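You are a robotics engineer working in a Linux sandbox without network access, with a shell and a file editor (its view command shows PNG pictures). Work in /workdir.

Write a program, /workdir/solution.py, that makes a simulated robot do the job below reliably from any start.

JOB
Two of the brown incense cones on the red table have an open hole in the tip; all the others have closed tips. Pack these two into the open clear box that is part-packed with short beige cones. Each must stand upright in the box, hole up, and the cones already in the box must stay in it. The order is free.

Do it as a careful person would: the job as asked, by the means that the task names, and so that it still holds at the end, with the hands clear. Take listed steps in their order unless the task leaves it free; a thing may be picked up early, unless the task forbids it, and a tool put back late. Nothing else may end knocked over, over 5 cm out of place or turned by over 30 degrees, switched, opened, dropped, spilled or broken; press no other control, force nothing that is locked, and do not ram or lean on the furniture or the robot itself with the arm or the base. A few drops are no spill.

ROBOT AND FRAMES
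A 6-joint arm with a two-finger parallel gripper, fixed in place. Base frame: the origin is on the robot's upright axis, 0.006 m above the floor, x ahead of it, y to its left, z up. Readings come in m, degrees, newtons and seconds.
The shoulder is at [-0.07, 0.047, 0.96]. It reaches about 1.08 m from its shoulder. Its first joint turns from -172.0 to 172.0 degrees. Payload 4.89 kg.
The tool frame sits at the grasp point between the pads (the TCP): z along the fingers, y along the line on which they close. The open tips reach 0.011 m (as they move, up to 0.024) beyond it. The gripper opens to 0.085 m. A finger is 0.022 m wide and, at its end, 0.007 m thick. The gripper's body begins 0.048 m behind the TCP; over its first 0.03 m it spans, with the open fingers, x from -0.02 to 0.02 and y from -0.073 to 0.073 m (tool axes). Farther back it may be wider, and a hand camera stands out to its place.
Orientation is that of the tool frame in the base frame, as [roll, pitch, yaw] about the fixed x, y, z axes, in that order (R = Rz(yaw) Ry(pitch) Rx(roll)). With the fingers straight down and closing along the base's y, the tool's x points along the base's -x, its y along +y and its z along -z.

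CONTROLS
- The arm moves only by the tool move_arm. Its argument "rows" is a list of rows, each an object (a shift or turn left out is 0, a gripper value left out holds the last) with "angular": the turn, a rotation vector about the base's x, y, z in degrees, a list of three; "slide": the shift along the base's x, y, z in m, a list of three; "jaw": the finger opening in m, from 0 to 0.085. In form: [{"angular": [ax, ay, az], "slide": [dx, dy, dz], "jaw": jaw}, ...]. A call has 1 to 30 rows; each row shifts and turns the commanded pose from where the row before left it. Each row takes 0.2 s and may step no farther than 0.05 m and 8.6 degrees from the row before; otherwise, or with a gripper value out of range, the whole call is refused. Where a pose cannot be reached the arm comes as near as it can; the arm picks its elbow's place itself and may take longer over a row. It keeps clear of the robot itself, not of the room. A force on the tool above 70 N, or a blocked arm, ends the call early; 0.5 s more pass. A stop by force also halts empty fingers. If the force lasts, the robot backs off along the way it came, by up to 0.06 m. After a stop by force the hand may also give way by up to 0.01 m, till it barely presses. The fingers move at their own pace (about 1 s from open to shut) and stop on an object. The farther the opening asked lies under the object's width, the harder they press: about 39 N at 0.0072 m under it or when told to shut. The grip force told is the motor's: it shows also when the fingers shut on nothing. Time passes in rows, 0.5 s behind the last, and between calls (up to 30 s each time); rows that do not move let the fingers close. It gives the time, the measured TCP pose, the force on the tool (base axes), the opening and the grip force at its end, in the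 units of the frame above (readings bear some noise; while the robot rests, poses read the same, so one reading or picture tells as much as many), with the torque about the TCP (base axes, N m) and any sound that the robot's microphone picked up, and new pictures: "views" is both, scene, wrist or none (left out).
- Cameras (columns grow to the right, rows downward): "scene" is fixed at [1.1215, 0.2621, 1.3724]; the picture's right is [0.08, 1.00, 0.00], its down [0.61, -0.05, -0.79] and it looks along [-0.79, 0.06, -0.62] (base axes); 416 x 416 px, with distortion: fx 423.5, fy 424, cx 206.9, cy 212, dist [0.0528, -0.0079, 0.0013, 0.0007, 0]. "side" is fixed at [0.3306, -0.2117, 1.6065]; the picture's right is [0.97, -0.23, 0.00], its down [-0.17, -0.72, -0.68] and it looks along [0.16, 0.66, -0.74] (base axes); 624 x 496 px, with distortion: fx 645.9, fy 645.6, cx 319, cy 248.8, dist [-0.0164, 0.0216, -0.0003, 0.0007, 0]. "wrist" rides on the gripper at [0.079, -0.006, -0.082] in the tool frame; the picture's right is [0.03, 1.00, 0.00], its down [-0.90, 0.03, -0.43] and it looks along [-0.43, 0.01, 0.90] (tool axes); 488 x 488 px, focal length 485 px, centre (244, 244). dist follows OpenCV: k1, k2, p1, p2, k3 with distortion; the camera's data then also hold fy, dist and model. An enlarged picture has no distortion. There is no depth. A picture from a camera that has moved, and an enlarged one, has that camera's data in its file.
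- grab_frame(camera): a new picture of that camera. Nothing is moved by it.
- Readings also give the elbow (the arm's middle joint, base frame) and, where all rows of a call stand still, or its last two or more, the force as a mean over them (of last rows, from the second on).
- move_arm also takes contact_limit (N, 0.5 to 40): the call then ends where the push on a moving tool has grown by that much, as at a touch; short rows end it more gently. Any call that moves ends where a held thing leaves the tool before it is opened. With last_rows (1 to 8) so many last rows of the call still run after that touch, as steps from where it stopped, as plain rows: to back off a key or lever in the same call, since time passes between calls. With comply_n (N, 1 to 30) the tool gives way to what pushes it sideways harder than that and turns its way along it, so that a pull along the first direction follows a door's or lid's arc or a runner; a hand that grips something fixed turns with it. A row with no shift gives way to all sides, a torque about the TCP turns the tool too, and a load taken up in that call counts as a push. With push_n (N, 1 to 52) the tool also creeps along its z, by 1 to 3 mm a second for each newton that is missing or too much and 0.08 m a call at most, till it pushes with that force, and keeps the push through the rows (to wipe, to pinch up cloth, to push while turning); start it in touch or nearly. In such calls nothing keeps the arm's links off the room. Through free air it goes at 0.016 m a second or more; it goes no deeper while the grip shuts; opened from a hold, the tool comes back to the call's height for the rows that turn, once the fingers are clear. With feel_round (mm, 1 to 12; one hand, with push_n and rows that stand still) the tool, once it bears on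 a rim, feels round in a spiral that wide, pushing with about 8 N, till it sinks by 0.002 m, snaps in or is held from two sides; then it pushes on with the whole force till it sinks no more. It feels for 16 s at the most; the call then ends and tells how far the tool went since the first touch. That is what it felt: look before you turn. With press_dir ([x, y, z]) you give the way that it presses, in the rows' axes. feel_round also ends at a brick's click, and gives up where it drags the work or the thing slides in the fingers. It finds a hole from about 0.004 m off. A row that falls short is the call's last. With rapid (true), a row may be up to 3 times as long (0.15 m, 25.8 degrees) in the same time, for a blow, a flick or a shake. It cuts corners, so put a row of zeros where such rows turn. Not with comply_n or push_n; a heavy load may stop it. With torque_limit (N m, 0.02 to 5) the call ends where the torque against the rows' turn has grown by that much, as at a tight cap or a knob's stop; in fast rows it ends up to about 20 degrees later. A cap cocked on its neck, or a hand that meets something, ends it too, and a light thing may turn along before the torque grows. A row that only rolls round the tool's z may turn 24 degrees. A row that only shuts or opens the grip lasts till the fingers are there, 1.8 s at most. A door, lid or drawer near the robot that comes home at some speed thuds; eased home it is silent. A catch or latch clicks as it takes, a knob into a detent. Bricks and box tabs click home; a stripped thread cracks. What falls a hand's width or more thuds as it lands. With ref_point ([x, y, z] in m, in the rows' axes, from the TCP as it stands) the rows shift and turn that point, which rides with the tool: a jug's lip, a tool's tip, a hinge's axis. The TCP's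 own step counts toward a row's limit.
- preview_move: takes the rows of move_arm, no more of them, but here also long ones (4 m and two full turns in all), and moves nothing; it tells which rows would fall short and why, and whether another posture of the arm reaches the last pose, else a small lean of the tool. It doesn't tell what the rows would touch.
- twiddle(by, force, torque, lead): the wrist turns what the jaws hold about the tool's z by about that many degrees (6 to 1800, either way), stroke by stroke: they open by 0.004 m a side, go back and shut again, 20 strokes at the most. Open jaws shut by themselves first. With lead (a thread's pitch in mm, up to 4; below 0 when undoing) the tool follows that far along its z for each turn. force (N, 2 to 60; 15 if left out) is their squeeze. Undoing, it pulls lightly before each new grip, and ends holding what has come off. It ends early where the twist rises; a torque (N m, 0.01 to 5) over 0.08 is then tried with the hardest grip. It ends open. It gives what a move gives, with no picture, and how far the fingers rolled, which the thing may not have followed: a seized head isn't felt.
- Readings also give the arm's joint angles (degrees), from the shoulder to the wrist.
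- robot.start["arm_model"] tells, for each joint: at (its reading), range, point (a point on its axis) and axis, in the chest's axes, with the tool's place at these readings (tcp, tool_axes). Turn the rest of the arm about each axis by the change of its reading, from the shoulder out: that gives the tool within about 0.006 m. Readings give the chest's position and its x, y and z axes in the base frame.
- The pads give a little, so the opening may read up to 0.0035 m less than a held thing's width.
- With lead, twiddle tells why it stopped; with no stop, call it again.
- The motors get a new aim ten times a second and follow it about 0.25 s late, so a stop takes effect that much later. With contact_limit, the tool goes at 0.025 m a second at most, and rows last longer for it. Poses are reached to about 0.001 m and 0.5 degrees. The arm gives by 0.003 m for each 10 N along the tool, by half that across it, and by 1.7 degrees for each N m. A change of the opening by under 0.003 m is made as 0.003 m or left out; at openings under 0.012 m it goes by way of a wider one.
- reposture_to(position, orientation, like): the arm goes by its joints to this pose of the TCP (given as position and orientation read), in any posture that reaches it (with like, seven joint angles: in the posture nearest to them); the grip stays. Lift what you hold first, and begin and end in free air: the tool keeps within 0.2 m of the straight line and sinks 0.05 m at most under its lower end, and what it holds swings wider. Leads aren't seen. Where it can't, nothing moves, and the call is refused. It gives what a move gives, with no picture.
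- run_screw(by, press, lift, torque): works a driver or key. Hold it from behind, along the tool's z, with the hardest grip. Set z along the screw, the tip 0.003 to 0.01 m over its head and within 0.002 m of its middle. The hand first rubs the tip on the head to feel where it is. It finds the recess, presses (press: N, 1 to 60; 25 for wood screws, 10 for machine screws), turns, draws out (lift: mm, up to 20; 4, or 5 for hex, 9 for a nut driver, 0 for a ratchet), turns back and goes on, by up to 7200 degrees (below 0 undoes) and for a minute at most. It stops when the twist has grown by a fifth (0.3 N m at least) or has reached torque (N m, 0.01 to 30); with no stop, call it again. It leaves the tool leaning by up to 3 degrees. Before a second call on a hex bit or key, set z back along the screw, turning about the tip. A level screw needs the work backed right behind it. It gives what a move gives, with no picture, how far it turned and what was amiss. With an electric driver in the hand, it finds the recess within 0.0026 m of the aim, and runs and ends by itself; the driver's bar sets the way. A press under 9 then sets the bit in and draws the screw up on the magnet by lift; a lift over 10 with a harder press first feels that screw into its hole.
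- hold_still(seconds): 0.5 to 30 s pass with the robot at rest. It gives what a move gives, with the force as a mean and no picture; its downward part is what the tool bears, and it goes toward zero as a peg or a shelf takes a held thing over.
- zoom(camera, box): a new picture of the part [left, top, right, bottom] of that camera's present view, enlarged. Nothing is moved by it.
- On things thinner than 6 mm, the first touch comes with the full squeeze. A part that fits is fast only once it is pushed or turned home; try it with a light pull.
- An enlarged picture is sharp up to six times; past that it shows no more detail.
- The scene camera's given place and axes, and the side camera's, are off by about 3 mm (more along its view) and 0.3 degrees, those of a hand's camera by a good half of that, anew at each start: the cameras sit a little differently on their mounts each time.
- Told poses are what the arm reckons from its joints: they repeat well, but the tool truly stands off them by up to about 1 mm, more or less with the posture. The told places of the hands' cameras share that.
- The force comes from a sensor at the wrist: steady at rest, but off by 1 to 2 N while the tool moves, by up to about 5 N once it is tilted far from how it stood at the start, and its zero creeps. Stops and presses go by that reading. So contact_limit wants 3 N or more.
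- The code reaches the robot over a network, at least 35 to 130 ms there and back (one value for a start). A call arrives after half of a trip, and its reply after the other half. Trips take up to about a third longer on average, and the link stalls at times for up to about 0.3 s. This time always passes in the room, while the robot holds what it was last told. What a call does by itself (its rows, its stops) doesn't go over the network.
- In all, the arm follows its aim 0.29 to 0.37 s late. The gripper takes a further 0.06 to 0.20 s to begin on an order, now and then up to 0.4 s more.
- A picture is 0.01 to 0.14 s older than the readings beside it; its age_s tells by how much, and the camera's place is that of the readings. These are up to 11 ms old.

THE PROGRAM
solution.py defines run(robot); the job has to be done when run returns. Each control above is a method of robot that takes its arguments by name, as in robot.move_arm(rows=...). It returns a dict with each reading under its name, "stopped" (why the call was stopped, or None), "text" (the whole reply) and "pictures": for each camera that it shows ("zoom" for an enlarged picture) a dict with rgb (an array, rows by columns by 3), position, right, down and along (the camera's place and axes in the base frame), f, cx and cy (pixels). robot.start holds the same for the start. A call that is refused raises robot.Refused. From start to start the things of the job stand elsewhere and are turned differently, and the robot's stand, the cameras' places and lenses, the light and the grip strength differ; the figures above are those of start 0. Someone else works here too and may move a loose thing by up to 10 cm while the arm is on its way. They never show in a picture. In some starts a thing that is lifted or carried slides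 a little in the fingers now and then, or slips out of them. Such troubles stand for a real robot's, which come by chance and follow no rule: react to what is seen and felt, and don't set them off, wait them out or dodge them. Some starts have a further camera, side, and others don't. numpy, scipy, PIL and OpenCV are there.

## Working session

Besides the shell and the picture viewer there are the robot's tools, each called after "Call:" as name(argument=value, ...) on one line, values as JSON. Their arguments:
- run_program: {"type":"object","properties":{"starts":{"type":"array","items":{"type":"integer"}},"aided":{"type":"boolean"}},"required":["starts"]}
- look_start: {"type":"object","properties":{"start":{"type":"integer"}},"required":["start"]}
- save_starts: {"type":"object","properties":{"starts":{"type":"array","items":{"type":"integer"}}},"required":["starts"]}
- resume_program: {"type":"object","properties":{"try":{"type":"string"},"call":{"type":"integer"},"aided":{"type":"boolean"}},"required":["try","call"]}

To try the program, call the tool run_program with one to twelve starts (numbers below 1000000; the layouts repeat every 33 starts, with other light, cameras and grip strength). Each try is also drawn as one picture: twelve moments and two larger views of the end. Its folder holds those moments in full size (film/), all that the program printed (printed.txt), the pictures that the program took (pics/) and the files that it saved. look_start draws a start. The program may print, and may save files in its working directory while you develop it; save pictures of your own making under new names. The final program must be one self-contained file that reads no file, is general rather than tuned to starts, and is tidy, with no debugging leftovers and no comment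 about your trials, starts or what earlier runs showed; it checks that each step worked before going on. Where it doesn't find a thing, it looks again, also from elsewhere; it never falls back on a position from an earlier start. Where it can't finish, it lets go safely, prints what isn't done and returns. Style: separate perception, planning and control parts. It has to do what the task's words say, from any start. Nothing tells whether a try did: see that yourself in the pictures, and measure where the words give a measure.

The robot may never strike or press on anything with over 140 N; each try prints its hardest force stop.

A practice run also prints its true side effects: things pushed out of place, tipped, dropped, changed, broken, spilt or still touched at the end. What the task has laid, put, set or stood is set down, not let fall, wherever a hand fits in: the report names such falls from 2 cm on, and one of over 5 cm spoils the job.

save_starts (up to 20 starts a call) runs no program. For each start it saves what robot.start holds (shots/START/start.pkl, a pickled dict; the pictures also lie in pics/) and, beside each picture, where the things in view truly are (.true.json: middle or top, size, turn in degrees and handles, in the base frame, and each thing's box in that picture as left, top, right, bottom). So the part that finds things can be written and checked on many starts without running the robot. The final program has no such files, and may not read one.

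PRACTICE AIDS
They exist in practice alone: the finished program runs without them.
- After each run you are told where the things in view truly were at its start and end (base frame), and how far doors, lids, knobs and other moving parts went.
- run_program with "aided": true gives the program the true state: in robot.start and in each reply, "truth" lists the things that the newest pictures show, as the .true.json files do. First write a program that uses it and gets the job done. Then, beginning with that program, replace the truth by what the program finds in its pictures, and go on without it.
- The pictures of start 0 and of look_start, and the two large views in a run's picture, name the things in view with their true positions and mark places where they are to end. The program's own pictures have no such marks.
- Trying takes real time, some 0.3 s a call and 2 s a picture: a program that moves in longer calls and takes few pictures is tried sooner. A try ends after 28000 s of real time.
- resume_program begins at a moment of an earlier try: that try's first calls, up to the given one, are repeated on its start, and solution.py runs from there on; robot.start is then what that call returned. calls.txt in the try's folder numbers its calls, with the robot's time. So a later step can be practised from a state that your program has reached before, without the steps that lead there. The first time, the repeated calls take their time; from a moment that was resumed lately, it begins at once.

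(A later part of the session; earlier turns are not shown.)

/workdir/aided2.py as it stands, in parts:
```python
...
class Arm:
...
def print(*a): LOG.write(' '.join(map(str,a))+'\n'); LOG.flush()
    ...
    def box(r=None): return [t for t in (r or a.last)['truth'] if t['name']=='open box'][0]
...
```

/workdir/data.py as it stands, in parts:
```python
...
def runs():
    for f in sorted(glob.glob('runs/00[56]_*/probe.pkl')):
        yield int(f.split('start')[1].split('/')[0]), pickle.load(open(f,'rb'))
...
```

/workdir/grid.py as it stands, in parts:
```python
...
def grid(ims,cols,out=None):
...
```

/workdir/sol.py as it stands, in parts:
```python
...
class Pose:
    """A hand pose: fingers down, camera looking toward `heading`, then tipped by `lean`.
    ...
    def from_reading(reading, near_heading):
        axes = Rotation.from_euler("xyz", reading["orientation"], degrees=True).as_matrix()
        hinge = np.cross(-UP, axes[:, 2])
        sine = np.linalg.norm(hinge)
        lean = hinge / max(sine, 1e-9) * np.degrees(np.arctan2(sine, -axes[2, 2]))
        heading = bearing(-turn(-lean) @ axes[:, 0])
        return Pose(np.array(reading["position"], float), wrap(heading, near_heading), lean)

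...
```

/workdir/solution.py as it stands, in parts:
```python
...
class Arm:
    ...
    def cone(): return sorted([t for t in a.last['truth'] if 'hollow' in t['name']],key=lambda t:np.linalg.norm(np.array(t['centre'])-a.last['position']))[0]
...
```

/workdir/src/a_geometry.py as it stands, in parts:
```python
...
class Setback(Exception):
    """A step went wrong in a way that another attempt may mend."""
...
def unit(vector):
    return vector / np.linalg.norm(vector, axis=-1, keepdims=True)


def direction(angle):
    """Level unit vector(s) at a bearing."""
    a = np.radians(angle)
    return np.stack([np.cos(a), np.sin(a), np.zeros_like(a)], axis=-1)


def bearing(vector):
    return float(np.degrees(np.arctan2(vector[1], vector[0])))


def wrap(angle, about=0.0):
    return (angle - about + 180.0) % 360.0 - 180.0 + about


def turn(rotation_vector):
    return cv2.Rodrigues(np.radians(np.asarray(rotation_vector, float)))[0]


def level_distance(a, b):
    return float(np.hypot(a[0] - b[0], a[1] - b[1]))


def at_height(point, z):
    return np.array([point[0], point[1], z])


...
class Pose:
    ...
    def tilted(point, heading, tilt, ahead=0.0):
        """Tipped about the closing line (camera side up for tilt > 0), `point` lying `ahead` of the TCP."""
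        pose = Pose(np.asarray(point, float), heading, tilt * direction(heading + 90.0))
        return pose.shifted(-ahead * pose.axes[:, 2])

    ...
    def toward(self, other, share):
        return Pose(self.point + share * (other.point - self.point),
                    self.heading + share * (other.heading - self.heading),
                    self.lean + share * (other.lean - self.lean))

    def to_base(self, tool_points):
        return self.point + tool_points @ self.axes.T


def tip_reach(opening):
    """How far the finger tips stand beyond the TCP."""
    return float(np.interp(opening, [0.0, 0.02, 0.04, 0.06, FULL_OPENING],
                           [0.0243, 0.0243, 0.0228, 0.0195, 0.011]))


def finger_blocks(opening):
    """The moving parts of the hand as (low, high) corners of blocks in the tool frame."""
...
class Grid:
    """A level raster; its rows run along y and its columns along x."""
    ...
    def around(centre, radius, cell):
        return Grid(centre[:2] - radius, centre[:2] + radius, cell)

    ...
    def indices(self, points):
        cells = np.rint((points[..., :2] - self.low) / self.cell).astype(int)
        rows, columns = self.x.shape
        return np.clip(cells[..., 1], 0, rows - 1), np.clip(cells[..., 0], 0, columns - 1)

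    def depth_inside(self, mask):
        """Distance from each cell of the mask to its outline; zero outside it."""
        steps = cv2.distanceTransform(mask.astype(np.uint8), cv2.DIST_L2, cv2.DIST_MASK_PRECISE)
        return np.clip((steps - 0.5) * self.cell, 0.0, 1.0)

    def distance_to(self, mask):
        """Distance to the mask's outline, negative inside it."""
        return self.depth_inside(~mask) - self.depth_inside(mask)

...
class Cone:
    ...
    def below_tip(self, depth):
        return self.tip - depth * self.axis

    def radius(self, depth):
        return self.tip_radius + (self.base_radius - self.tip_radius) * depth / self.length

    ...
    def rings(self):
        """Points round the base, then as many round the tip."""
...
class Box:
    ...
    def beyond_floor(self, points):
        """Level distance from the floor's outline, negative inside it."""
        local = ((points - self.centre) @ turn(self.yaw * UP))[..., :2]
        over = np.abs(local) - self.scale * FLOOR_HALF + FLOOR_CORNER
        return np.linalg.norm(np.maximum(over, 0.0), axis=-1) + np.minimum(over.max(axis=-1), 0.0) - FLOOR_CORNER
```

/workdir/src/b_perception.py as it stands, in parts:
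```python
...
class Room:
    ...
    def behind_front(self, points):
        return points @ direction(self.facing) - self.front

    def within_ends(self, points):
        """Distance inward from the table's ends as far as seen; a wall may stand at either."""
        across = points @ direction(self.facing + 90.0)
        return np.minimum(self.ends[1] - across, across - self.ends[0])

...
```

```bash
cd /workdir && cat data.py grid.py t.py; cat aided2.py; ls runs; ls runs/006_start10
```

```text
import pickle,glob
def runs():
    for f in sorted(glob.glob('runs/00[56]_*/probe.pkl')):
        yield int(f.split('start')[1].split('/')[0]), pickle.load(open(f,'rb'))
import numpy as np
def views(S,o,tags,cal):
    return [(S.View(r['pictures']['wrist'],cal,S.Pose.from_reading(r,40),r['gripper_width']),r) for t,r in o if t in tags]
def cones(r): return sorted([t for t in r['truth'] if 'hollow' in t['name']],key=lambda t:max(t['size']))
def box(r): return [t for t in r['truth'] if t['name']=='open box'][0]
import sys, cv2, numpy as np
def grid(ims,cols,out=None):
    ims=[cv2.imread(i) if isinstance(i,str) else i for i in ims]
    ims=[cv2.cvtColor(i,cv2.COLOR_GRAY2BGR) if i.ndim==2 else i for i in ims]
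    h=max(i.shape[0] for i in ims); w=max(i.shape[1] for i in ims)
    rows=(len(ims)+cols-1)//cols
    G=np.zeros((rows*h,cols*w,3),np.uint8)
    for k,i in enumerate(ims):
        G[k//cols*h:k//cols*h+i.shape[0],k%cols*w:k%cols*w+i.shape[1]]=i
    if out: cv2.imwrite(out,G)
    return G
if __name__=='__main__':
    grid(sys.argv[3:],int(sys.argv[2]),sys.argv[1])
import sol as S, numpy as np, cv2, time
from data import *; from grid import grid
np.set_printoptions(suppress=True,precision=1,linewidth=200)
ims=[]
for s,o in runs():
    st=pickle.load(open(f'shots/{s}/start.pkl','rb'))
    cal=S.Calibration(); V=views(S,o,('survey',),cal); cal.balance([v.rgb for v,r in V[:2]])
    room=S.Room([S.View(st['pictures']['scene'],S.Calibration())]); e0=(room.facing,room.front*100,room.ends[1]*100)
    good=[];bad=[]
    for v,r in V:
        room.add(v)
        for c,m in S.find_hollow_cones(v,.76):
            d=[S.level_distance(c.tip,t['centre']) for t in cones(r)]
            (good if min(d)<.015 else bad).append((int(np.argmin(d)),round(m,2)))
    B=views(S,o,('box',),cal); t0=time.time()
    b,sup=S.fit_box([V[0][0]]+[v for v,r in B],S.find_boxes(V[0][0],.76+.0435)[0][0],True); T=box(B[0][1])
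    print(s,np.array(e0),np.array((room.facing,room.front*100,room.ends[1]*100)),[max([c for k,c in good if k==j]+[0]) for j in (0,1)],'BAD',sorted([c for k,c in bad])[::-1][:3],'box',(S.at_height(b.centre,b.floor_height)-T['top'])*1e3,round(b.yaw-T['yaw'],1),round(b.scale,3),sup*100,round(time.time()-t0,1))
    H=views(S,o,('high','hover'),cal)
    room.rebuild(b.table_height)
    for v,r in H:
        if r['position'][2]>.93: room.add(v)
    if s in (0,2,4,7,12,18):
        im=np.zeros(room.seen.shape+(3,),'u1'); im[room.navy]=(120,40,0); im[room.cloth]=(60,40,160); h=room.tall_things(); im[h>0]=cv2.applyColorMap((h/.16*255).astype('u1'),cv2.COLORMAP_VIRIDIS)[h>0]
        im[abs(room.within_ends(room.cells))<.002]=255; im[abs(room.behind_front(room.cells))<.002]=255
        for t in cones(r): i,j=room.grid.indices(np.array(t['centre'])); cv2.circle(im,(int(j),int(i)),3,(0,255,0),1)
        i,j=room.grid.indices(np.array([[0.05,0.25],[.9,1.1]])); ims.append(cv2.resize(im[i[0]:i[1],j[0]:j[1]][::-1],(420,420),interpolation=0))
grid(ims,3,'my/g.png')
import numpy as np, pickle, cv2
from scipy.spatial.transform import Rotation as Rot
def down(yaw, tilt=0.0):
    """tool down; camera looks toward heading yaw (deg). tilt>0 swings the view toward straight down"""
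    R0=np.array([[-1,0,0],[0,1,0],[0,0,-1.]])
    return Rot.from_euler('z',yaw,degrees=True).as_matrix()@Rot.from_euler('y',tilt,degrees=True).as_matrix()@R0
class Arm:
    def __init__(s,robot):
        s.r=robot; s.last=robot.start
        s.p=np.array(robot.start['position']); s.R=Rot.from_euler('xyz',robot.start['orientation'],degrees=True).as_matrix()
    def go(s,p,R=None,jaw=None,step=0.045,views='none',settle=0,**kw):
        R=s.R if R is None else R
        s.p=np.array(s.last['position']); s.R=Rot.from_euler('xyz',s.last['orientation'],degrees=True).as_matrix()
        p=np.array(p,float)
        d=p-s.p; rv=Rot.from_matrix(R@s.R.T).as_rotvec(degrees=True)
        n=max(1,int(np.ceil(max(np.linalg.norm(d)/step,np.linalg.norm(rv)/8))))
        rows=[dict(slide=(d/n).tolist(),angular=(rv/n).tolist()) for _ in range(n)]+[{} for _ in range(settle)]
        if jaw is not None: rows[0]['jaw']=jaw
        while rows:
            s.last=s.r.move_arm(rows=rows[:30],views=views if len(rows)<=30 else 'none',**kw); rows=rows[30:]
        s.p=p; s.R=R
        if 'out of reach' in s.last['text']: print('## REACH')
        return s.last
LOG=open('log.txt','w')
def print(*a): LOG.write(' '.join(map(str,a))+'\n'); LOG.flush()
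def stretch(P,R):
    z=R[:,2]; W=P-z*0.242-np.array([0.06,0,0.96])
    q=np.arctan2(W[1],W[0])-np.arcsin(0.134/np.hypot(W[0],W[1]))
    n=np.array([-np.sin(q),np.cos(q),0]); a=np.cross(z,n); a/=np.linalg.norm(a)
    return np.linalg.norm(W-0.1*a-0.134*n)
def run(robot):
    a=Arm(robot); out=[]
    try: job(robot,a,out)
    finally: pickle.dump(out,open('probe.pkl','wb'))
def job(robot,a,out):
    def cones(r=None): return sorted([t for t in (r or a.last)['truth'] if 'hollow' in t['name']],key=lambda t:max(t['size']))
    def box(r=None): return [t for t in (r or a.last)['truth'] if t['name']=='open box'][0]
    def say(tag): print('##',tag,a.last['time'],a.last['position'],'w',a.last['gripper_width'],a.last['gripper_force'],a.last['stopped'],[(c['centre'],c['tilt']) for c in cones()],box()['top'],box()['yaw'],[l for l in a.last['text'].split('\n') if 'sound' in l or 'hear' in l])
    def go(tag,p,R=None,**kw):
        r=a.go(p,R,views='wrist',**kw); out.append((tag,r)); say(tag); return r
    def pol(r,b,z): return np.array([r*np.cos(np.radians(b)),r*np.sin(np.radians(b)),z])
    say('start')
    for r,b,z,t in [(0.66,24,1.08,10),(0.66,42,1.08,10),(0.66,59,1.08,10),(0.80,55,1.05,0),(0.80,46,1.05,0)]:
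        go('survey',pol(r,b,z),down(b,t))
    B=box(); b=np.array(B['top']); cam=np.array([0.079,0,-0.082])
    R=down(B['yaw']+90,25)
    for dx in (-0.035,0.035): go('box',b+[0,0,0.25]-R@cam+R[:,1]*dx,R)
    for k in (0,1):
        for attempt in range(3):
            C=cones()[k]; c=np.array(C['centre']); c[2]=C['foot_top_z'][1]; h=C['size'][2]
            if C['tilt']>10: print('## LYING'); break
            head=np.degrees(np.arctan2(c[1],c[0]-0.06))-10
            if np.degrees(np.arctan2(c[1],c[0]))>58 and np.hypot(*c[:2])<0.8: head+=50
            for tilt in range(0,-35,-5):
                R=down(head,tilt); G=c-[0,0,0.016]-R[:,2]*0.024
                if stretch(G+[0,0,0.08],R)<0.80: break
            a.go(np.r_[a.last['position'][:2],G[2]+0.16])
            go('high',np.r_[G[:2]-R[:2,2]*0.12,G[2]+0.16],R,jaw=0.085)
            if np.hypot(*c[:2])>0.8: break
            go('hover',G+[0,0,0.06],R)
            if np.linalg.norm(np.array(cones()[k]['centre'][:2])-c[:2])>0.002: print('## MOVED'); continue
            go('pre',G+[0,0,0.025],R,jaw=0.032,settle=4)
            if np.linalg.norm(np.array(cones()[k]['centre'][:2])-c[:2])>0.002: print('## MOVED'); continue
            go('down',G,R,step=0.01)
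            go('grip',G,R,jaw=0.0,settle=5)
            go('lift',G+[0,0,0.075],R,step=0.015)
            B=box(); b=np.array(B['top']); y=np.radians(B['yaw']); ex=np.array([np.cos(y),np.sin(y),0]); ey=np.array([-ex[1],ex[0],0])
            R2=down(B['yaw']+90,tilt)
            S=b+ex*(0.031,0.003)[k]-ey*0.0245+[0,0,h-0.016]-R2[:,2]*0.024
            go('carry',S+[0,0,0.07],R2,step=0.03)
            if a.last['stopped'] or a.last['gripper_width']<0.005:
                print('## LOST',a.last['text']); go('lost',np.array(a.last['position'])+[0,0,0.1],jaw=0.085,settle=5); break
            go('over',S+[0,0,0.05],R2,step=0.01)
            go('low',S+[0,0,0.008],R2,step=0.005,contact_limit=5)
            go('touch',S-[0,0,0.004],R2,step=0.001,contact_limit=4)
            go('open',np.array(a.last['position']),R2,jaw=a.last['gripper_width']+0.004,settle=4)
            go('up',S+[0,0,0.08],R2,step=0.01)
            break
    R=down(B['yaw']+90,25)
    go('end',b+[0,0,0.25]-R@cam,R,jaw=0.085)
003_start0
004_start0
005_start0
005_start2
005_start5
006_start1
006_start10
006_start12
006_start18
006_start20
006_start25
006_start4
006_start7
006_start8
006_start9
007_start10
008_start20
calls.txt
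film
film.png
log.txt
pics
printed.txt
probe.pkl
solution.py
```

View /workdir/start0/pics/000_side.png

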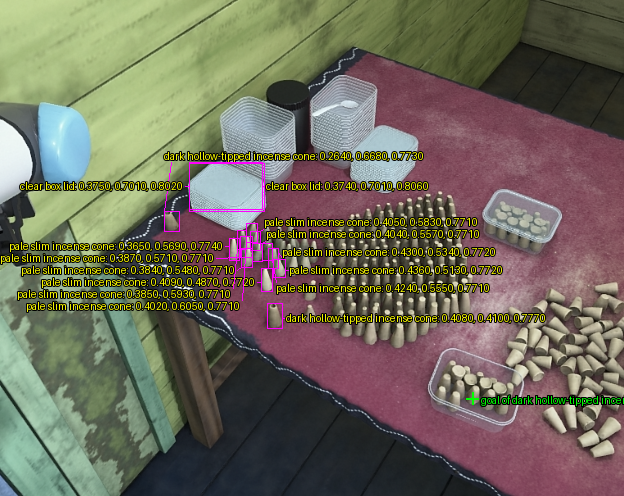

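View /workdir/start0/pics/000_scene.png

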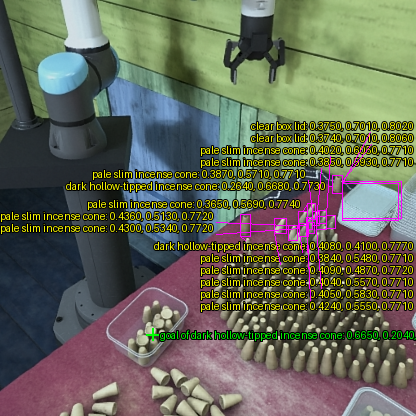

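```bash
cd /workdir && python3 -c "
import pickle,json,glob,numpy as np
np.set_printoptions(suppress=True,precision=3,linewidth=200)
st=pickle.load(open('shots/0/start.pkl','rb'))
print([k for k in st]); print(json.dumps(st['arm_model']))
print({k:v for k,v in st.items() if k not in('pictures','arm_model','text','truth')})
for s in range(33):
    st=pickle.load(open(f'shots/{s}/start.pkl','rb'))
    T={}
    for f in glob.glob(f'shots/{s}/pics/*.true.json'):
        j=json.load(open(f)); j=j if isinstance(j,list) else j.get('things',j)
        for t in j:
            if 'hollow' in t['name'] or t['name']=='open box': T[(t['name'][:4],tuple(t.get('centre',t.get('top'))))]=1
    print(s,np.array(st['position']),round(st['orientation'][2]),np.array(st['joint angles'] if 'joint angles' in st else st['joint_angles']).round(),[(k[0],np.round(k[1][:2],2).tolist()) for k in sorted(T)])
"

```

```text
['stopped', 'text', 'time', 'position', 'orientation', 'ft_force', 'ft_torque', 'gripper_width', 'gripper_force', 'joint angles', 'elbow', 'chest position', 'chest axes', 'pictures', 'arm_model']
{"at": [70.24, -1.25, 0.0, 115.62, 114.3, 90.01, 70.21], "range": [[-170.0, 170.0], [-95.0, 112.0], [0.0, 0.0], [2.0, 164.0], [-66.0, 273.0], [-170.0, 170.0], [-175.0, 175.0]], "point": [[0.06, 0.0, 0.0], [-0.0699, 0.0467, 0.0], [-0.0699, 0.0467, 0.0], [0.0503, -0.0063, 0.4249], [0.171, 0.3297, 0.2631], [0.0515, 0.3726, 0.2631], [0.0853, 0.4666, 0.163]], "axis": [[0.0, 0.0, 1.0], [-0.9411, 0.3381, 0.0], [0.0, 0.0, 0.0], [-0.9411, 0.3381, 0.0], [0.9411, -0.3381, 0.0], [-0.3381, -0.9411, 0.0013], [-0.0003, -0.0013, -1.0]], "slides": [false, false, false, false, false, false, false], "tcp": [0.0852, 0.4664, 0.0209], "tool_axes": [[-1.0, -0.0005, 0.0003], [-0.0005, 1.0, -0.0013], [-0.0003, -0.0013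, -1.0]]}
{'stopped': None, 'time': 0.0, 'position': [0.0852, 0.4665, 0.9809], 'orientation': [-179.9, 0.0, -180.0], 'ft_force': [0.0, 0.0, 0.0], 'ft_torque': [0.0, 0.0, 0.0], 'gripper_width': 0.0852, 'gripper_force': 0.0, 'joint angles': [70.2, -1.2, 0.0, 115.6, 114.3, 90.0, 70.2], 'elbow': [0.0499, -0.006, 1.3849], 'chest position': [0.0, -0.0001, 0.9601], 'chest axes': [[1.0, 0.0, 0.0], [0.0, 1.0, 0.0], [0.0, 0.0, 1.0]]}
0 [0.085 0.467 0.981] -180 [ 70.  -1.   0. 116. 114.  90.  70.] [('dark', [0.26, 0.67]), ('dark', [0.41, 0.41]), ('open', [0.66, 0.2])]
1 [0.52  0.209 1.022] 180 [  9.   2.   0. 106. 108.  90.   9.] [('dark', [0.27, 0.7]), ('dark', [0.62, 0.68]), ('open', [0.66, 0.2])]
2 [0.436 0.291 1.027] 180 [ 21.  -2.   0. 110. 107.  90.  21.] [('dark', [0.38, 0.49]), ('dark', [0.6, 0.7]), ('open', [0.67, 0.18])]
3 [0.263 0.356 1.059] -180 [ 41. -13.   0. 114. 101.  90.  41.] [('dark', [0.3, 0.69]), ('dark', [0.55, 0.73]), ('open', [0.69, 0.28])]
4 [0.427 0.306 1.023] -180 [ 24.  -2.   0. 110. 108.  90.  23.] [('dark', [0.3, 0.7]), ('dark', [0.44, 0.56]), ('open', [0.66, 0.31])]
5 [0.294 0.426 1.088] -180 [ 45.  -3.   0. 101.  98.  90.  45.] [('dark', [0.33, 0.55]), ('dark', [0.55, 0.76]), ('open', [0.68, 0.28])]
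6 [0.55  0.106 1.015] -180 [ -3.   2.   0. 107. 109.  90.  -3.] [('dark', [0.23, 0.54]), ('dark', [0.46, 0.73]), ('open', [0.65, 0.27])]
7 [0.079 0.57  1.04 ] -180 [ 74.  10.   0.  94. 104.  90.  74.] [('dark', [0.28, 0.63]), ('dark', [0.48, 0.87]), ('open', [0.64, 0.36])]
8 [0.545 0.037 1.063] -180 [-12.  -2.   0. 104. 102.  90. -12.] [('dark', [0.28, 0.65]), ('dark', [0.34, 0.55]), ('open', [0.62, 0.23])]
9 [0.306 0.4   1.08 ] 180 [ 42.  -5.   0. 104.  99.  90.  42.] [('dark', [0.29, 0.6]), ('dark', [0.39, 0.57]), ('open', [0.7, 0.34])]
10 [0.544 0.136 0.996] 180 [  0.   3.   0. 109. 112.  90.   0.] [('dark', [0.37, 0.58]), ('dark', [0.46, 0.85]), ('open', [0.64, 0.38])]
11 [0.557 0.177 1.011] -180 [  5.   6.   0. 104. 109.  90.   5.] [('dark', [0.43, 0.74]), ('dark', [0.54, 0.75]), ('open', [0.63, 0.31])]
12 [ 0.579 -0.061  1.062] 180 [-22.   3.   0.  99. 102.  90. -22.] [('dark', [0.28, 0.62]), ('dark', [0.42, 0.48]), ('open', [0.66, 0.22])]
13 [0.197 0.582 1.016] -180 [ 64.  15.   0.  92. 107.  90.  64.] [('dark', [0.25, 0.72]), ('dark', [0.47, 0.82]), ('open', [0.64, 0.37])]
14 [0.333 0.399 1.059] -180 [ 40.  -2.   0. 105. 102.  90.  40.] [('dark', [0.37, 0.61]), ('dark', [0.53, 0.74]), ('open', [0.69, 0.33])]
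15 [0.554 0.082 1.085] 180 [-6. -1.  0. 99. 99. 90. -6.] [('dark', [0.36, 0.7]), ('dark', [0.59, 0.8]), ('open', [0.7, 0.32])]
16 [0.259 0.396 0.993] -180 [ 46.  -5.   0. 118. 112.  90.  46.] [('dark', [0.31, 0.63]), ('dark', [0.63, 0.68]), ('open', [0.67, 0.22])]
17 [0.207 0.384 1.043] 180 [ 50. -13.   0. 116. 103.  90.  50.] [('dark', [0.28, 0.6]), ('dark', [0.44, 0.81]), ('open', [0.65, 0.32])]
18 [0.535 0.166 1.04 ] 180 [  4.   1.   0. 104. 105.  90.   4.] [('dark', [0.25, 0.67]), ('dark', [0.28, 0.52]), ('open', [0.62, 0.27])]
19 [0.053 0.481 0.987] 180 [ 75.   0.   0. 113. 113.  90.  75.] [('dark', [0.29, 0.63]), ('dark', [0.32, 0.58]), ('open', [0.67, 0.27])]
20 [0.318 0.436 1.081] -180 [44.  0.  0. 99. 99. 90. 44.] [('dark', [0.2, 0.58]), ('dark', [0.31, 0.51]), ('open', [0.6, 0.34])]
21 [0.392 0.181 1.029] 180 [  8. -17.   0. 121. 104.  90.   8.] [('dark', [0.23, 0.65]), ('dark', [0.44, 0.86]), ('open', [0.64, 0.39])]
22 [0.403 0.29  1.032] 180 [ 23.  -6.   0. 112. 106.  90.  23.] [('dark', [0.36, 0.69]), ('dark', [0.62, 0.73]), ('open', [0.67, 0.3])]
23 [0.357 0.358 1.07 ] 180 [ 34.  -5.   0. 106. 100.  90.  34.] [('dark', [0.45, 0.71]), ('dark', [0.52, 0.7]), ('open', [0.63, 0.26])]
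24 [0.248 0.405 1.047] 180 [ 48.  -8.   0. 111. 104.  90.  48.] [('dark', [0.36, 0.67]), ('dark', [0.46, 0.5]), ('open', [0.69, 0.26])]
25 [0.148 0.422 1.013] 180 [ 60.  -8.   0. 117. 109.  90.  60.] [('dark', [0.3, 0.63]), ('dark', [0.64, 0.74]), ('open', [0.71, 0.25])]
26 [0.499 0.324 1.079] -180 [22.  6.  0. 93. 99. 90. 22.] [('dark', [0.56, 0.76]), ('dark', [0.57, 0.69]), ('open', [0.66, 0.26])]
27 [0.072 0.592 1.055] 180 [ 76.  12.   0.  89. 101.  90.  76.] [('dark', [0.34, 0.52]), ('dark', [0.53, 0.74]), ('open', [0.64, 0.33])]
28 [0.317 0.456 1.055] 180 [ 46.   3.   0. 100. 103.  90.  46.] [('dark', [0.35, 0.54]), ('dark', [0.5, 0.75]), ('open', [0.66, 0.23])]
29 [0.496 0.207 1.048] 180 [  9.  -2.   0. 106. 104.  90.   9.] [('dark', [0.32, 0.62]), ('dark', [0.56, 0.82]), ('open', [0.7, 0.34])]
30 [0.062 0.571 1.05 ] 180 [ 76.  10.   0.  93. 103.  90.  76.] [('dark', [0.32, 0.55]), ('dark', [0.59, 0.73]), ('open', [0.65, 0.31])]
31 [0.525 0.196 1.088] -180 [ 8. -0.  0. 98. 98. 90.  7.] [('dark', [0.31, 0.57]), ('dark', [0.57, 0.74]), ('open', [0.66, 0.21])]
32 [0.385 0.354 1.021] 180 [ 31.  -2.   0. 110. 108.  90.  31.] [('dark', [0.44, 0.85]), ('dark', [0.47, 0.78]), ('open', [0.65, 0.34])]
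```

```bash
cd /workdir && cut -c1-150 runs/007_start10/log.txt | head -8; cut -c1-150 runs/008_start20/log.txt | head -8; grep -n "jaw" runs/008_start20/solution.py | tail -5 | cut -c1-200; python3 - <<'E'
import sol as S, numpy as np, cv2, pickle
from data import *; from grid import grid
ims=[]
for s,o in runs():
    if s in (1,12):
        for tag in ('box','lift','carry'):
            r=[r for t,r in o if t==tag]
            if r: ims.append(cv2.resize(np.array(r[0]['pictures']['wrist']['rgb'])[...,::-1].astype('u1'),(400,400)))
grid(ims,3,'my/g.png')
C=[]
for s in range(40):
    st=pickle.load(open(f'shots/{s}/start.pkl','rb')); p=S.Pose.from_reading(st,0); w=st['pictures']['wrist']
    C.append(np.r_[(np.array(w['position'])-p.point)@p.axes,np.array(w['along'])@p.axes])
print(np.min(C,0).round(3),np.max(C,0).round(3))
E
```

```text
11:    def go(s,p,R=None,jaw=None,step=0.045,views='none',settle=0,**kw):
18:        if jaw is not None: rows[0]['jaw']=jaw
31:    go('down',G,step=0.01); go('grip',G,jaw=0.0,settle=5)
32:    go('ease',G,jaw=a.last['gripper_width']-UNDER,settle=2)
[ 0.072 -0.006 -0.088 -0.496 -0.066  0.866] [ 0.084  0.007 -0.081 -0.352  0.059  0.936]cut: runs/007_start10/log.txt: No such file or directory
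cut: runs/008_start20/log.txt: No such file or directory
```

View /workdir/my/g.png

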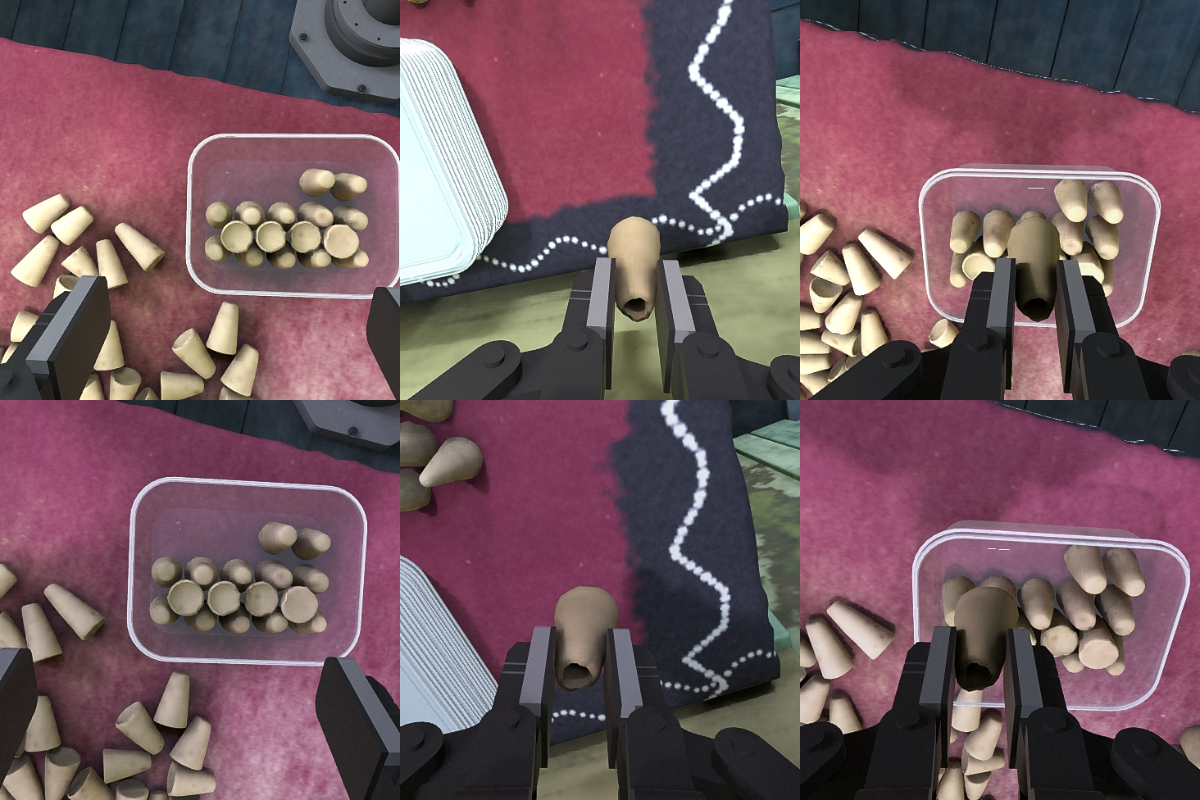

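```bash
cd /workdir && grep -h "##" runs/007_start10/printed.txt runs/008_start20/printed.txt | cut -c1-110 | head -14; grep -n "UNDER=" runs/00[78]*/solution.py; grep -h -E "grip|touch|open" runs/006_start18/log.txt | cut -c1-120
cat > src/c_planning.py <<'E'
# --------------------------------------------------------------------------
# Planning
# --------------------------------------------------------------------------

LIFT = 0.068                   # takes a cone's base over the other cones and the rim
LOOK_HEIGHT = 0.30
SURVEY_HEIGHT = 0.40
WALL_GAP = 0.012               # the least that a wall stands off the table's end
ENOUGH_ROOM = 0.007            # more clearance than this is worth nothing
PAIR_SPACING = 0.0265          # two packed cones and a finger between them just touch


@dataclass(frozen=True, eq=False)
class Grasp:
    pose: Pose
    opening: float             # on the way in
    depth: float               # of the pinch below the tip


def soft_least(*gaps):
    """The least of some clearances, made smooth so that the others count a little."""
    return -0.0007 * np.logaddexp.reduce(-np.array(np.broadcast_arrays(*gaps)) / 0.0007)


def lattice(low, high, pitch):
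    """Points over the faces of a block."""
    lines = [np.linspace(a, b, int(np.ceil(abs(b - a) / pitch)) + 1) for a, b in zip(low, high)]
    points = np.array(list(product(*lines)))
    return points[(np.isclose(points, low) | np.isclose(points, high)).any(axis=1)]


class Body:
    """The robot's own measures: what the arm reaches, what room the hand takes and where its camera looks."""

    def __init__(self, start):
        model = start["arm_model"]
        points, axes = np.array(model["point"]), np.array(model["axis"])

        def off_axis(joint, point):
            return np.linalg.norm(np.cross(point - points[joint], axes[joint]))

        wrist = points[6] + (points[5] - points[6]) @ axes[6] * axes[6]
        self.shoulder = np.array(start["chest position"]) + at_height(points[0], points[1][2])
        self.arm_length = off_axis(1, points[3]) + off_axis(3, points[4])
        self.side_step = (wrist - points[0]) @ axes[1]
        self.knuckle_length = off_axis(4, wrist)
        self.hand_length = np.linalg.norm(np.array(model["tcp"]) - wrist)

        pose, camera = Pose.from_reading(start, 0.0), start["pictures"]["wrist"]
        self.eye = (np.array(camera["position"]) - pose.point) @ pose.axes
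        self.gaze = unit(np.array(camera["along"]) - 0.07 * np.array(camera["down"])) @ pose.axes
        self._shapes = {}

    def wrist(self, pose):
        """The angles of the first and last joints, and the place where the forearm ends."""
        x, y, z = pose.axes.T
        centre = pose.point - self.hand_length * z
        aside = self.side_step / max(level_distance(centre, self.shoulder), abs(self.side_step))
        swing = bearing(centre - self.shoulder) - np.degrees(np.arcsin(aside))
        link = unit(np.cross(z, direction(swing + 90.0)))
        roll = wrap(bearing([-link @ x, link @ y]), swing - pose.heading)
        return swing, roll, centre - self.knuckle_length * link

    def reaches(self, pose, spare=0.012):
        swing, roll, knuckle = self.wrist(pose)
        left = direction(swing + 90.0)
        stretch = np.linalg.norm(knuckle - self.shoulder - self.side_step * left)
        return 0.22 < stretch < self.arm_length - spare and abs(roll) < 165.0 and abs(pose.axes[:, 2] @ left) < 0.85

    def headings(self, point, step):
        """Headings all round, each counted the way that the wrist can turn to it."""
        return bearing(point - self.shoulder) - 10.0 + np.arange(-180.0, 180.0, step)

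    def hand(self, opening):
        """Balls (centres in the tool frame, radii) that hold the hand, with more to spare far from its tips."""
        key = round(opening, 3)
        if key not in self._shapes:
            x, y, z = self.eye
            blocks = finger_blocks(key) + [((-0.022, -0.04, -0.10), (0.022, 0.04, -0.048)),            # palm
                                           ((0.03, y - 0.024, z - 0.04), (x + 0.022, y + 0.024, z + 0.006)),  # camera
                                           ((-0.055, -0.018, -0.12), (-0.03, 0.018, -0.078))]          # connector
            skin = np.vstack([lattice(low, high, 0.004 if index < 4 else 0.012)
                              for index, (low, high) in enumerate(blocks)])
            margins = np.interp(tip_reach(key) - skin[:, 2], [0.025, 0.08], [0.0, 0.006])
            core = np.outer(np.linspace(0.115, self.hand_length + 0.02, 7), -UP)
            self._shapes[key] = np.vstack([skin, core]), np.r_[margins, np.linspace(0.048, 0.062, 7)]
        return self._shapes[key]

    def balls(self, pose, opening, load=None):
        """The hand, the wrist and a held cone as balls in the base frame."""
        centres, radii = self.hand(opening)
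        carried = load.rings() if load else np.zeros((0, 3))
        return (np.vstack([pose.to_base(centres), self.wrist(pose)[2], carried]),
                np.r_[radii, 0.07, np.full(len(carried), 0.004)])


class Obstacles:
    """A height map over the table, with a wall at each of the table's ends."""

    def __init__(self, room, grid, heights):
        self.room, self.grid = room, grid
        steps = np.r_[np.arange(0.0, 0.05, 0.002), np.arange(0.05, TALL_THINGS + 0.011, 0.01)]
        rounded = steps[np.searchsorted(steps, np.minimum(heights, TALL_THINGS) - 1e-6)]
        self.tops = np.unique(np.append(rounded, [0.0, LOW_THINGS]))
        table = room.behind_front(grid.points(0.0)) > -0.02
        self.outlines = np.dstack([grid.distance_to(rounded >= top if top else table) for top in self.tops])

    def floor_gaps(self, points):
        """Level distance to the nearest thing that stands on the table."""
        return np.minimum(self.outlines[self.grid.indices(points)][..., 1], self.room.within_ends(points) + WALL_GAP)

    def gaps(self, points):
        beside = self.outlines[self.grid.indices(points)]
        above = (points[..., 2:] - self.room.height - self.tops).astype(np.float32)
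        gaps = np.where((beside > 0) & (above > 0), np.hypot(beside, above), np.maximum(beside, above))
        return np.minimum(gaps.min(axis=-1), self.room.within_ends(points) + WALL_GAP)

    def clearance(self, centres, radii):
        return float(np.min(self.gaps(centres) - radii))


def standing_grasps(cone, headings):
    """Pinches from above, as (pose, cost); a short cone is taken deeper, as its tip is the less regular."""
    depth = float(np.interp(cone.length, [0.040, 0.046], [0.0155, 0.013]))
    for tilt, heading in product(np.arange(-36.0, 37.0, 4.0), headings):
        ahead = tip_reach(2 * cone.radius(depth)) - 0.006 * np.cos(np.radians(tilt))
        askew = abs(cone.axis @ direction(heading + 90.0)) if cone.slant > 8.0 else 0.0
        yield Pose.tilted(cone.below_tip(depth - 0.006), heading, tilt, ahead), 0.00015 * abs(tilt) + 0.02 * askew


def lying_grasps(cone, headings, leans, ground):
    """Pinches across the middle with the hand leaning toward the tip, as (pose, cost)."""
    for lean, way in product(leans, (1.0, -1.0)):
        heading = wrap(bearing(way * cone.axis), np.mean(headings))
        tips = at_height(cone.middle, ground + 0.0028 + PAD_HALF_WIDTH * abs(np.sin(np.radians(lean))))
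        yield Pose.tilted(tips, heading, way * lean, tip_reach(0.02)), 0.00005 * abs(lean - np.mean(leans))


def pinch_depth(cone, pose):
    """How far below the tip the pads meet the cone: at the thickest part that lies between them."""
    depths = np.arange(0.0, cone.length, 0.0005)
    local = (cone.below_tip(depths[:, None]) - pose.point) @ pose.axes
    return float(depths[(np.abs(local[:, 0]) <= PAD_HALF_WIDTH) & (local[:, 2] <= tip_reach(0.02))].max(initial=0.0))


def righted(pose, cone):
    """The pose turned so that the held cone stands upright."""
    if cone.slant < 4.0:
        return pose
    return Pose.from_axes(pose.point, turn(cone.slant * unit(np.cross(cone.axis, UP))) @ pose.axes, pose.heading)


class Planner:
    """Chooses poses and routes that the arm can reach and that keep clear of things."""

    def __init__(self, start, room):
        self.body, self.room = Body(start), room

    def table_obstacles(self, box):
        return Obstacles(self.room, self.room.grid, self.room.heights(box))

    def survey_spot(self, near, visited):
        """The middle of the next patch of table worth a look, or None when all in reach has been seen."""
        room, grid = self.room, self.room.grid
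        in_reach = np.hypot(grid.x - self.body.shoulder[0], grid.y - self.body.shoulder[1])
        wanted = room.surface & ~room.well_seen & (in_reach < 1.0)
        for spot in visited:
            wanted &= np.hypot(grid.x - spot[0], grid.y - spot[1]) > 0.10
        weights = np.float32(ndimage.binary_opening(wanted, iterations=2) * np.where(room.watched, 1.0, 0.3))
        area = cv2.GaussianBlur(weights, (0, 0), 0.08 / grid.cell) * room.surface * (in_reach < 0.92)
        for spot in visited:
            area *= np.hypot(grid.x - spot[0], grid.y - spot[1]) > 0.06
        worth = np.where(area > 0.015, area, 0.0) / (0.25 + np.hypot(grid.x - near[0], grid.y - near[1])) ** 1.5
        return grid.point(np.unravel_index(np.argmax(worth), worth.shape), room.height) if worth.any() else None

    def look(self, target, eye, heading):
        """A pose over everything on the table that shows `target` from about `eye`, near the given heading."""
        inward = at_height(self.room.hub, eye[2]) - eye
        for retreat in np.arange(0.0, np.linalg.norm(inward) + 0.02, 0.02):
            place = eye + retreat * unit(inward + 1e-9)
            poses = [self._aimed(target, place, candidate) for candidate in self.body.headings(place, 15.0)]
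            for pose in sorted(poses, key=lambda p: abs(p.heading - heading) + 0.03 * (p.lean @ p.lean)):
                centres, radii = self.body.balls(pose, FULL_OPENING)
                pose = pose.shifted(max(self.room.height + TALL_THINGS + 0.01 - (centres[:, 2] - radii).min(), 0) * UP)
                if self.body.reaches(pose, 0.02) and (self.room.within_ends(centres) - radii).min() > 0.005:
                    return pose
        raise Setback("no pose gives a view of that place")

    def _aimed(self, target, eye, heading):
        gaze, wanted = Pose(eye, heading, np.zeros(3)).axes @ self.body.gaze, unit(target - eye)
        hinge = unit(np.cross(UP, wanted - gaze) + [1e-9, 0.0, 0.0])
        angle = bearing([gaze @ wanted - (gaze @ hinge) ** 2, np.cross(gaze, wanted) @ hinge])
        pose = Pose(eye, heading, (angle - np.clip(angle, -5.0, 5.0)) * hinge)
        return pose.shifted(-pose.axes @ self.body.eye)

    def route(self, obstacles, start, end, opening, load=None):
        """The shortest of some routes by two way points, raised or drawn toward the table's middle, that is clear."""
        def room_at(pose):
            return obstacles.clearance(*self.body.balls(pose, opening, load and load.carried(start, pose)))

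        def passable(first, second):
            count = int(np.ceil(first.effort(second) / 0.015))
            poses = [first.toward(second, (step + 1) / count) for step in range(count)]
            return all(self.body.reaches(pose, 0.006) and room_at(pose) >= needed for pose in poses)

        def way_points(pose, other):
            inward = unit(at_height(self.room.hub - pose.point, 0.0) + 1e-9)
            rises = {0.0, 0.04, 0.08, 0.13, max(other.point[2] - pose.point[2], 0.0)}
            shifted = (pose.shifted(rise * UP + back * inward) for rise, back in product(rises, (0.0, 0.06, 0.14)))
            return [point for point in shifted if passable(pose, point)]

        def length(pair):
            return start.effort(pair[0]) + np.linalg.norm(pair[1].point - pair[0].point) + end.effort(pair[1])

        for wish in (0.012, 0.004):
            needed = min(wish, room_at(start) - 0.002, room_at(end) - 0.002)
            if passable(start, end):
                return [end]
            for pair in sorted(product(way_points(start, end), way_points(end, start)), key=length):
                if passable(*pair):
                    return [*pair, end]
        raise Setback("no clear route leads there")

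    def grasps(self, cone, obstacles, heading, leans=None):
        """The grasps that fit, best first; `leans` are those to try on a lying cone."""
        headings = self.body.headings(cone.middle, 10.0)
        found = []
        for pose, cost in lying_grasps(cone, headings, leans, cone.lowest) if leans else standing_grasps(cone, headings):
            if not (self.body.reaches(pose) and self.body.reaches(pose.shifted(LIFT * UP))):
                continue
            depth = pinch_depth(cone, pose)
            for play, penalty in ((0.016, 0.0), (0.008, 0.003)):
                opening = 2 * cone.radius(depth) + play
                room = self._room_to_work(obstacles, pose, opening)
                if room > 0.001:
                    merit = min(room, ENOUGH_ROOM) + 0.03 * room - cost - penalty - 1e-5 * abs(pose.heading - heading)
                    found.append((merit, Grasp(pose, opening, depth)))
        return [grasp for _, grasp in sorted(found, key=lambda item: -item[0])]

    def _room_to_work(self, obstacles, pose, opening):
        """The hand's clearance, not counting that its tips come close to the table."""
        centres, radii = self.body.balls(pose, opening)
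        centres[radii == 0, 2] = np.maximum(centres[radii == 0, 2], self.room.height + ENOUGH_ROOM)
        return obstacles.clearance(centres, radii)

    def check_pose(self, obstacles, near, opening, load):
        """A pose close to `near`, turned alike, in which the camera has bare cloth behind the held cone."""
        room, grid = self.room, self.room.grid
        eye = near.to_base(self.body.eye)
        backdrops = [eye + (point - eye) * (eye[2] - room.height) / max(eye[2] - point[2], 0.02)
                     for point in (load.base, load.middle)]
        shifts = Grid.around(np.zeros(2), 0.16, 0.01).points(0.0).reshape(-1, 3)
        plain = grid.depth_inside(room.bare)
        worth = np.min([np.minimum(plain[grid.indices(point + shifts)], 0.03) for point in backdrops], axis=0)
        worth += np.minimum(room.behind_front(load.base + shifts) - 0.05, 0.0) - 0.05 * np.linalg.norm(shifts, axis=1)
        for shift in shifts[np.argsort(-worth)[:40]]:
            pose = near.shifted(shift)
            if self.body.reaches(pose) and obstacles.clearance(*self.body.balls(pose, opening, load.shifted(shift))) > 0.008:
                return pose
        return near

    def slot(self, box, obstacles, pose, cone, opening, follower=None):
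        """The pose that stands the held cone in the box, leaving room for a `follower`, and its clearance."""
        spots = Grid.around(box.centre, 0.07, 0.001).points(box.floor_height)
        base_room = obstacles.floor_gaps(spots) - cone.base_radius
        free = (box.beyond_floor(spots) < 0) & (base_room > -0.0005)
        spots, base_room = spots[free], base_room[free]
        if not len(spots):
            raise Setback("no free place shows in the box")
        room, poses = self._room_in_box(box, obstacles, spots, pose, cone, opening)
        room = worth = soft_least(room, base_room)
        if follower:
            grasp = next(grasp for grasp, cost in standing_grasps(follower, [0.0]) if cost == 0)
            later = soft_least(self._room_in_box(box, obstacles, spots, grasp, follower, opening)[0], base_room)
            between = np.linalg.norm(spots[:, None] - spots, axis=2) - PAIR_SPACING
            between -= np.clip(cone.length - follower.length + 0.002, 0.0, 0.004)
            worth = soft_least(room[:, None], later, between).max(axis=1)
        best = np.argmax(worth)
        return poses[best].shifted(spots[best]), float(room[best])

    def _room_in_box(self, box, obstacles, spots, pose, cone, opening):
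        """For each spot: the fingers' best clearance, and the pose for it about the spot."""
        centres, radii = self.body.hand(opening)
        upright, ahead = righted(pose, cone), self.body.headings(box.centre, 10.0).mean()
        rooms, poses = [], []
        for side, skew in product((90.0, -90.0), np.arange(-30.0, 31.0, 10.0)):
            turned = upright.headed(wrap(box.yaw + side + skew, ahead))
            turned = turned.shifted(-cone.carried(pose, turned).base)
            if self.body.reaches(turned.shifted(box.centre + LIFT * UP)):
                points = turned.to_base(centres)
                low = points[:, 2] - radii < max(LOW_THINGS + ENOUGH_ROOM, points[:, 2].min() + 0.001)
                room = (obstacles.gaps(spots[:, None] + points[low]) - radii[low]).min(axis=1)
                rooms.append(np.minimum(room, ENOUGH_ROOM) - 2e-5 * abs(skew) - 3e-6 * abs(turned.heading - ahead))
                poses.append(turned)
        if not poses:
            raise Setback("the box is out of reach")
        return np.max(rooms, axis=0), [poses[index] for index in np.argmax(rooms, axis=0)]

    def rest(self, obstacles, pose, cone, opening, standing=True):
        """A pose that stands the held cone on bare cloth, or lays it there tip to the robot; None if there is none."""
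        room = self.room
        spots = room.cells[::4, ::4].reshape(-1, 3)
        margin = np.minimum(obstacles.floor_gaps(spots), room.behind_front(spots) - 0.02)
        handy = np.maximum(np.linalg.norm(spots - room.hub, axis=1) - 0.22, 0.0)
        worth = np.minimum(margin, 0.05) - 0.06 * np.linalg.norm(spots - cone.middle, axis=1) - 0.3 * handy
        held = righted(pose, cone) if standing else pose
        for index in np.argsort(-np.where(margin > 0.024, worth, -1.0))[:min(np.sum(margin > 0.024), 30)]:
            spot = spots[index]
            headings = self.body.headings(spot, 15.0)
            if not standing:
                headings = [wrap(pose.heading + room.facing + 180.0 - bearing(cone.axis), headings.mean())]
            for heading in sorted(headings, key=lambda h: abs(h - pose.heading)):
                turned = held.headed(heading)
                moved = cone.carried(pose, turned)
                turned = turned.shifted(spot - (moved.base if standing else at_height(moved.middle, moved.lowest)))
                if (self.body.reaches(turned, 0.03) and self.body.reaches(turned.shifted(LIFT * UP))
                        and self._room_to_work(obstacles, turned, opening) > 0.005):
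                    return turned
        return None


E
```

```text
runs/007_start10/solution.py:24:DEPTH=0.026; UNDER=0.004
runs/008_start20/solution.py:24:DEPTH=0.026; UNDER=0.004
## grip 24.7 [0.2826, 0.5219, 0.8002] w 0.0169 41.4 None [([0.283, 0.521, 0.772], 0), ([0.25, 0.671, 0.775], 0)] [0.62, 
## touch 36.9 [0.6226, 0.2337, 0.8024] w 0.0169 41.7 stopped in row 12: the force on the tool changed by as much as was 
## open 38.6 [0.6226, 0.2337, 0.8024] w 0.0203 0.0 None [([0.623, 0.232, 0.774], 0), ([0.25, 0.671, 0.775], 0)] [0.62, 0
## grip 53.3 [0.25, 0.6706, 0.8058] w 0.0156 41.5 None [([0.623, 0.232, 0.774], 0), ([0.25, 0.67, 0.775], 0)] [0.62, 0.2
## touch 65.9 [0.6047, 0.2535, 0.8106] w 0.0148 42.2 stopped in row 10: the force on the tool changed by as much as was 
## open 67.6 [0.6046, 0.2534, 0.8106] w 0.0185 0.1 None [([0.623, 0.232, 0.774], 0), ([0.605, 0.253, 0.777], 0)] [0.62, 
```

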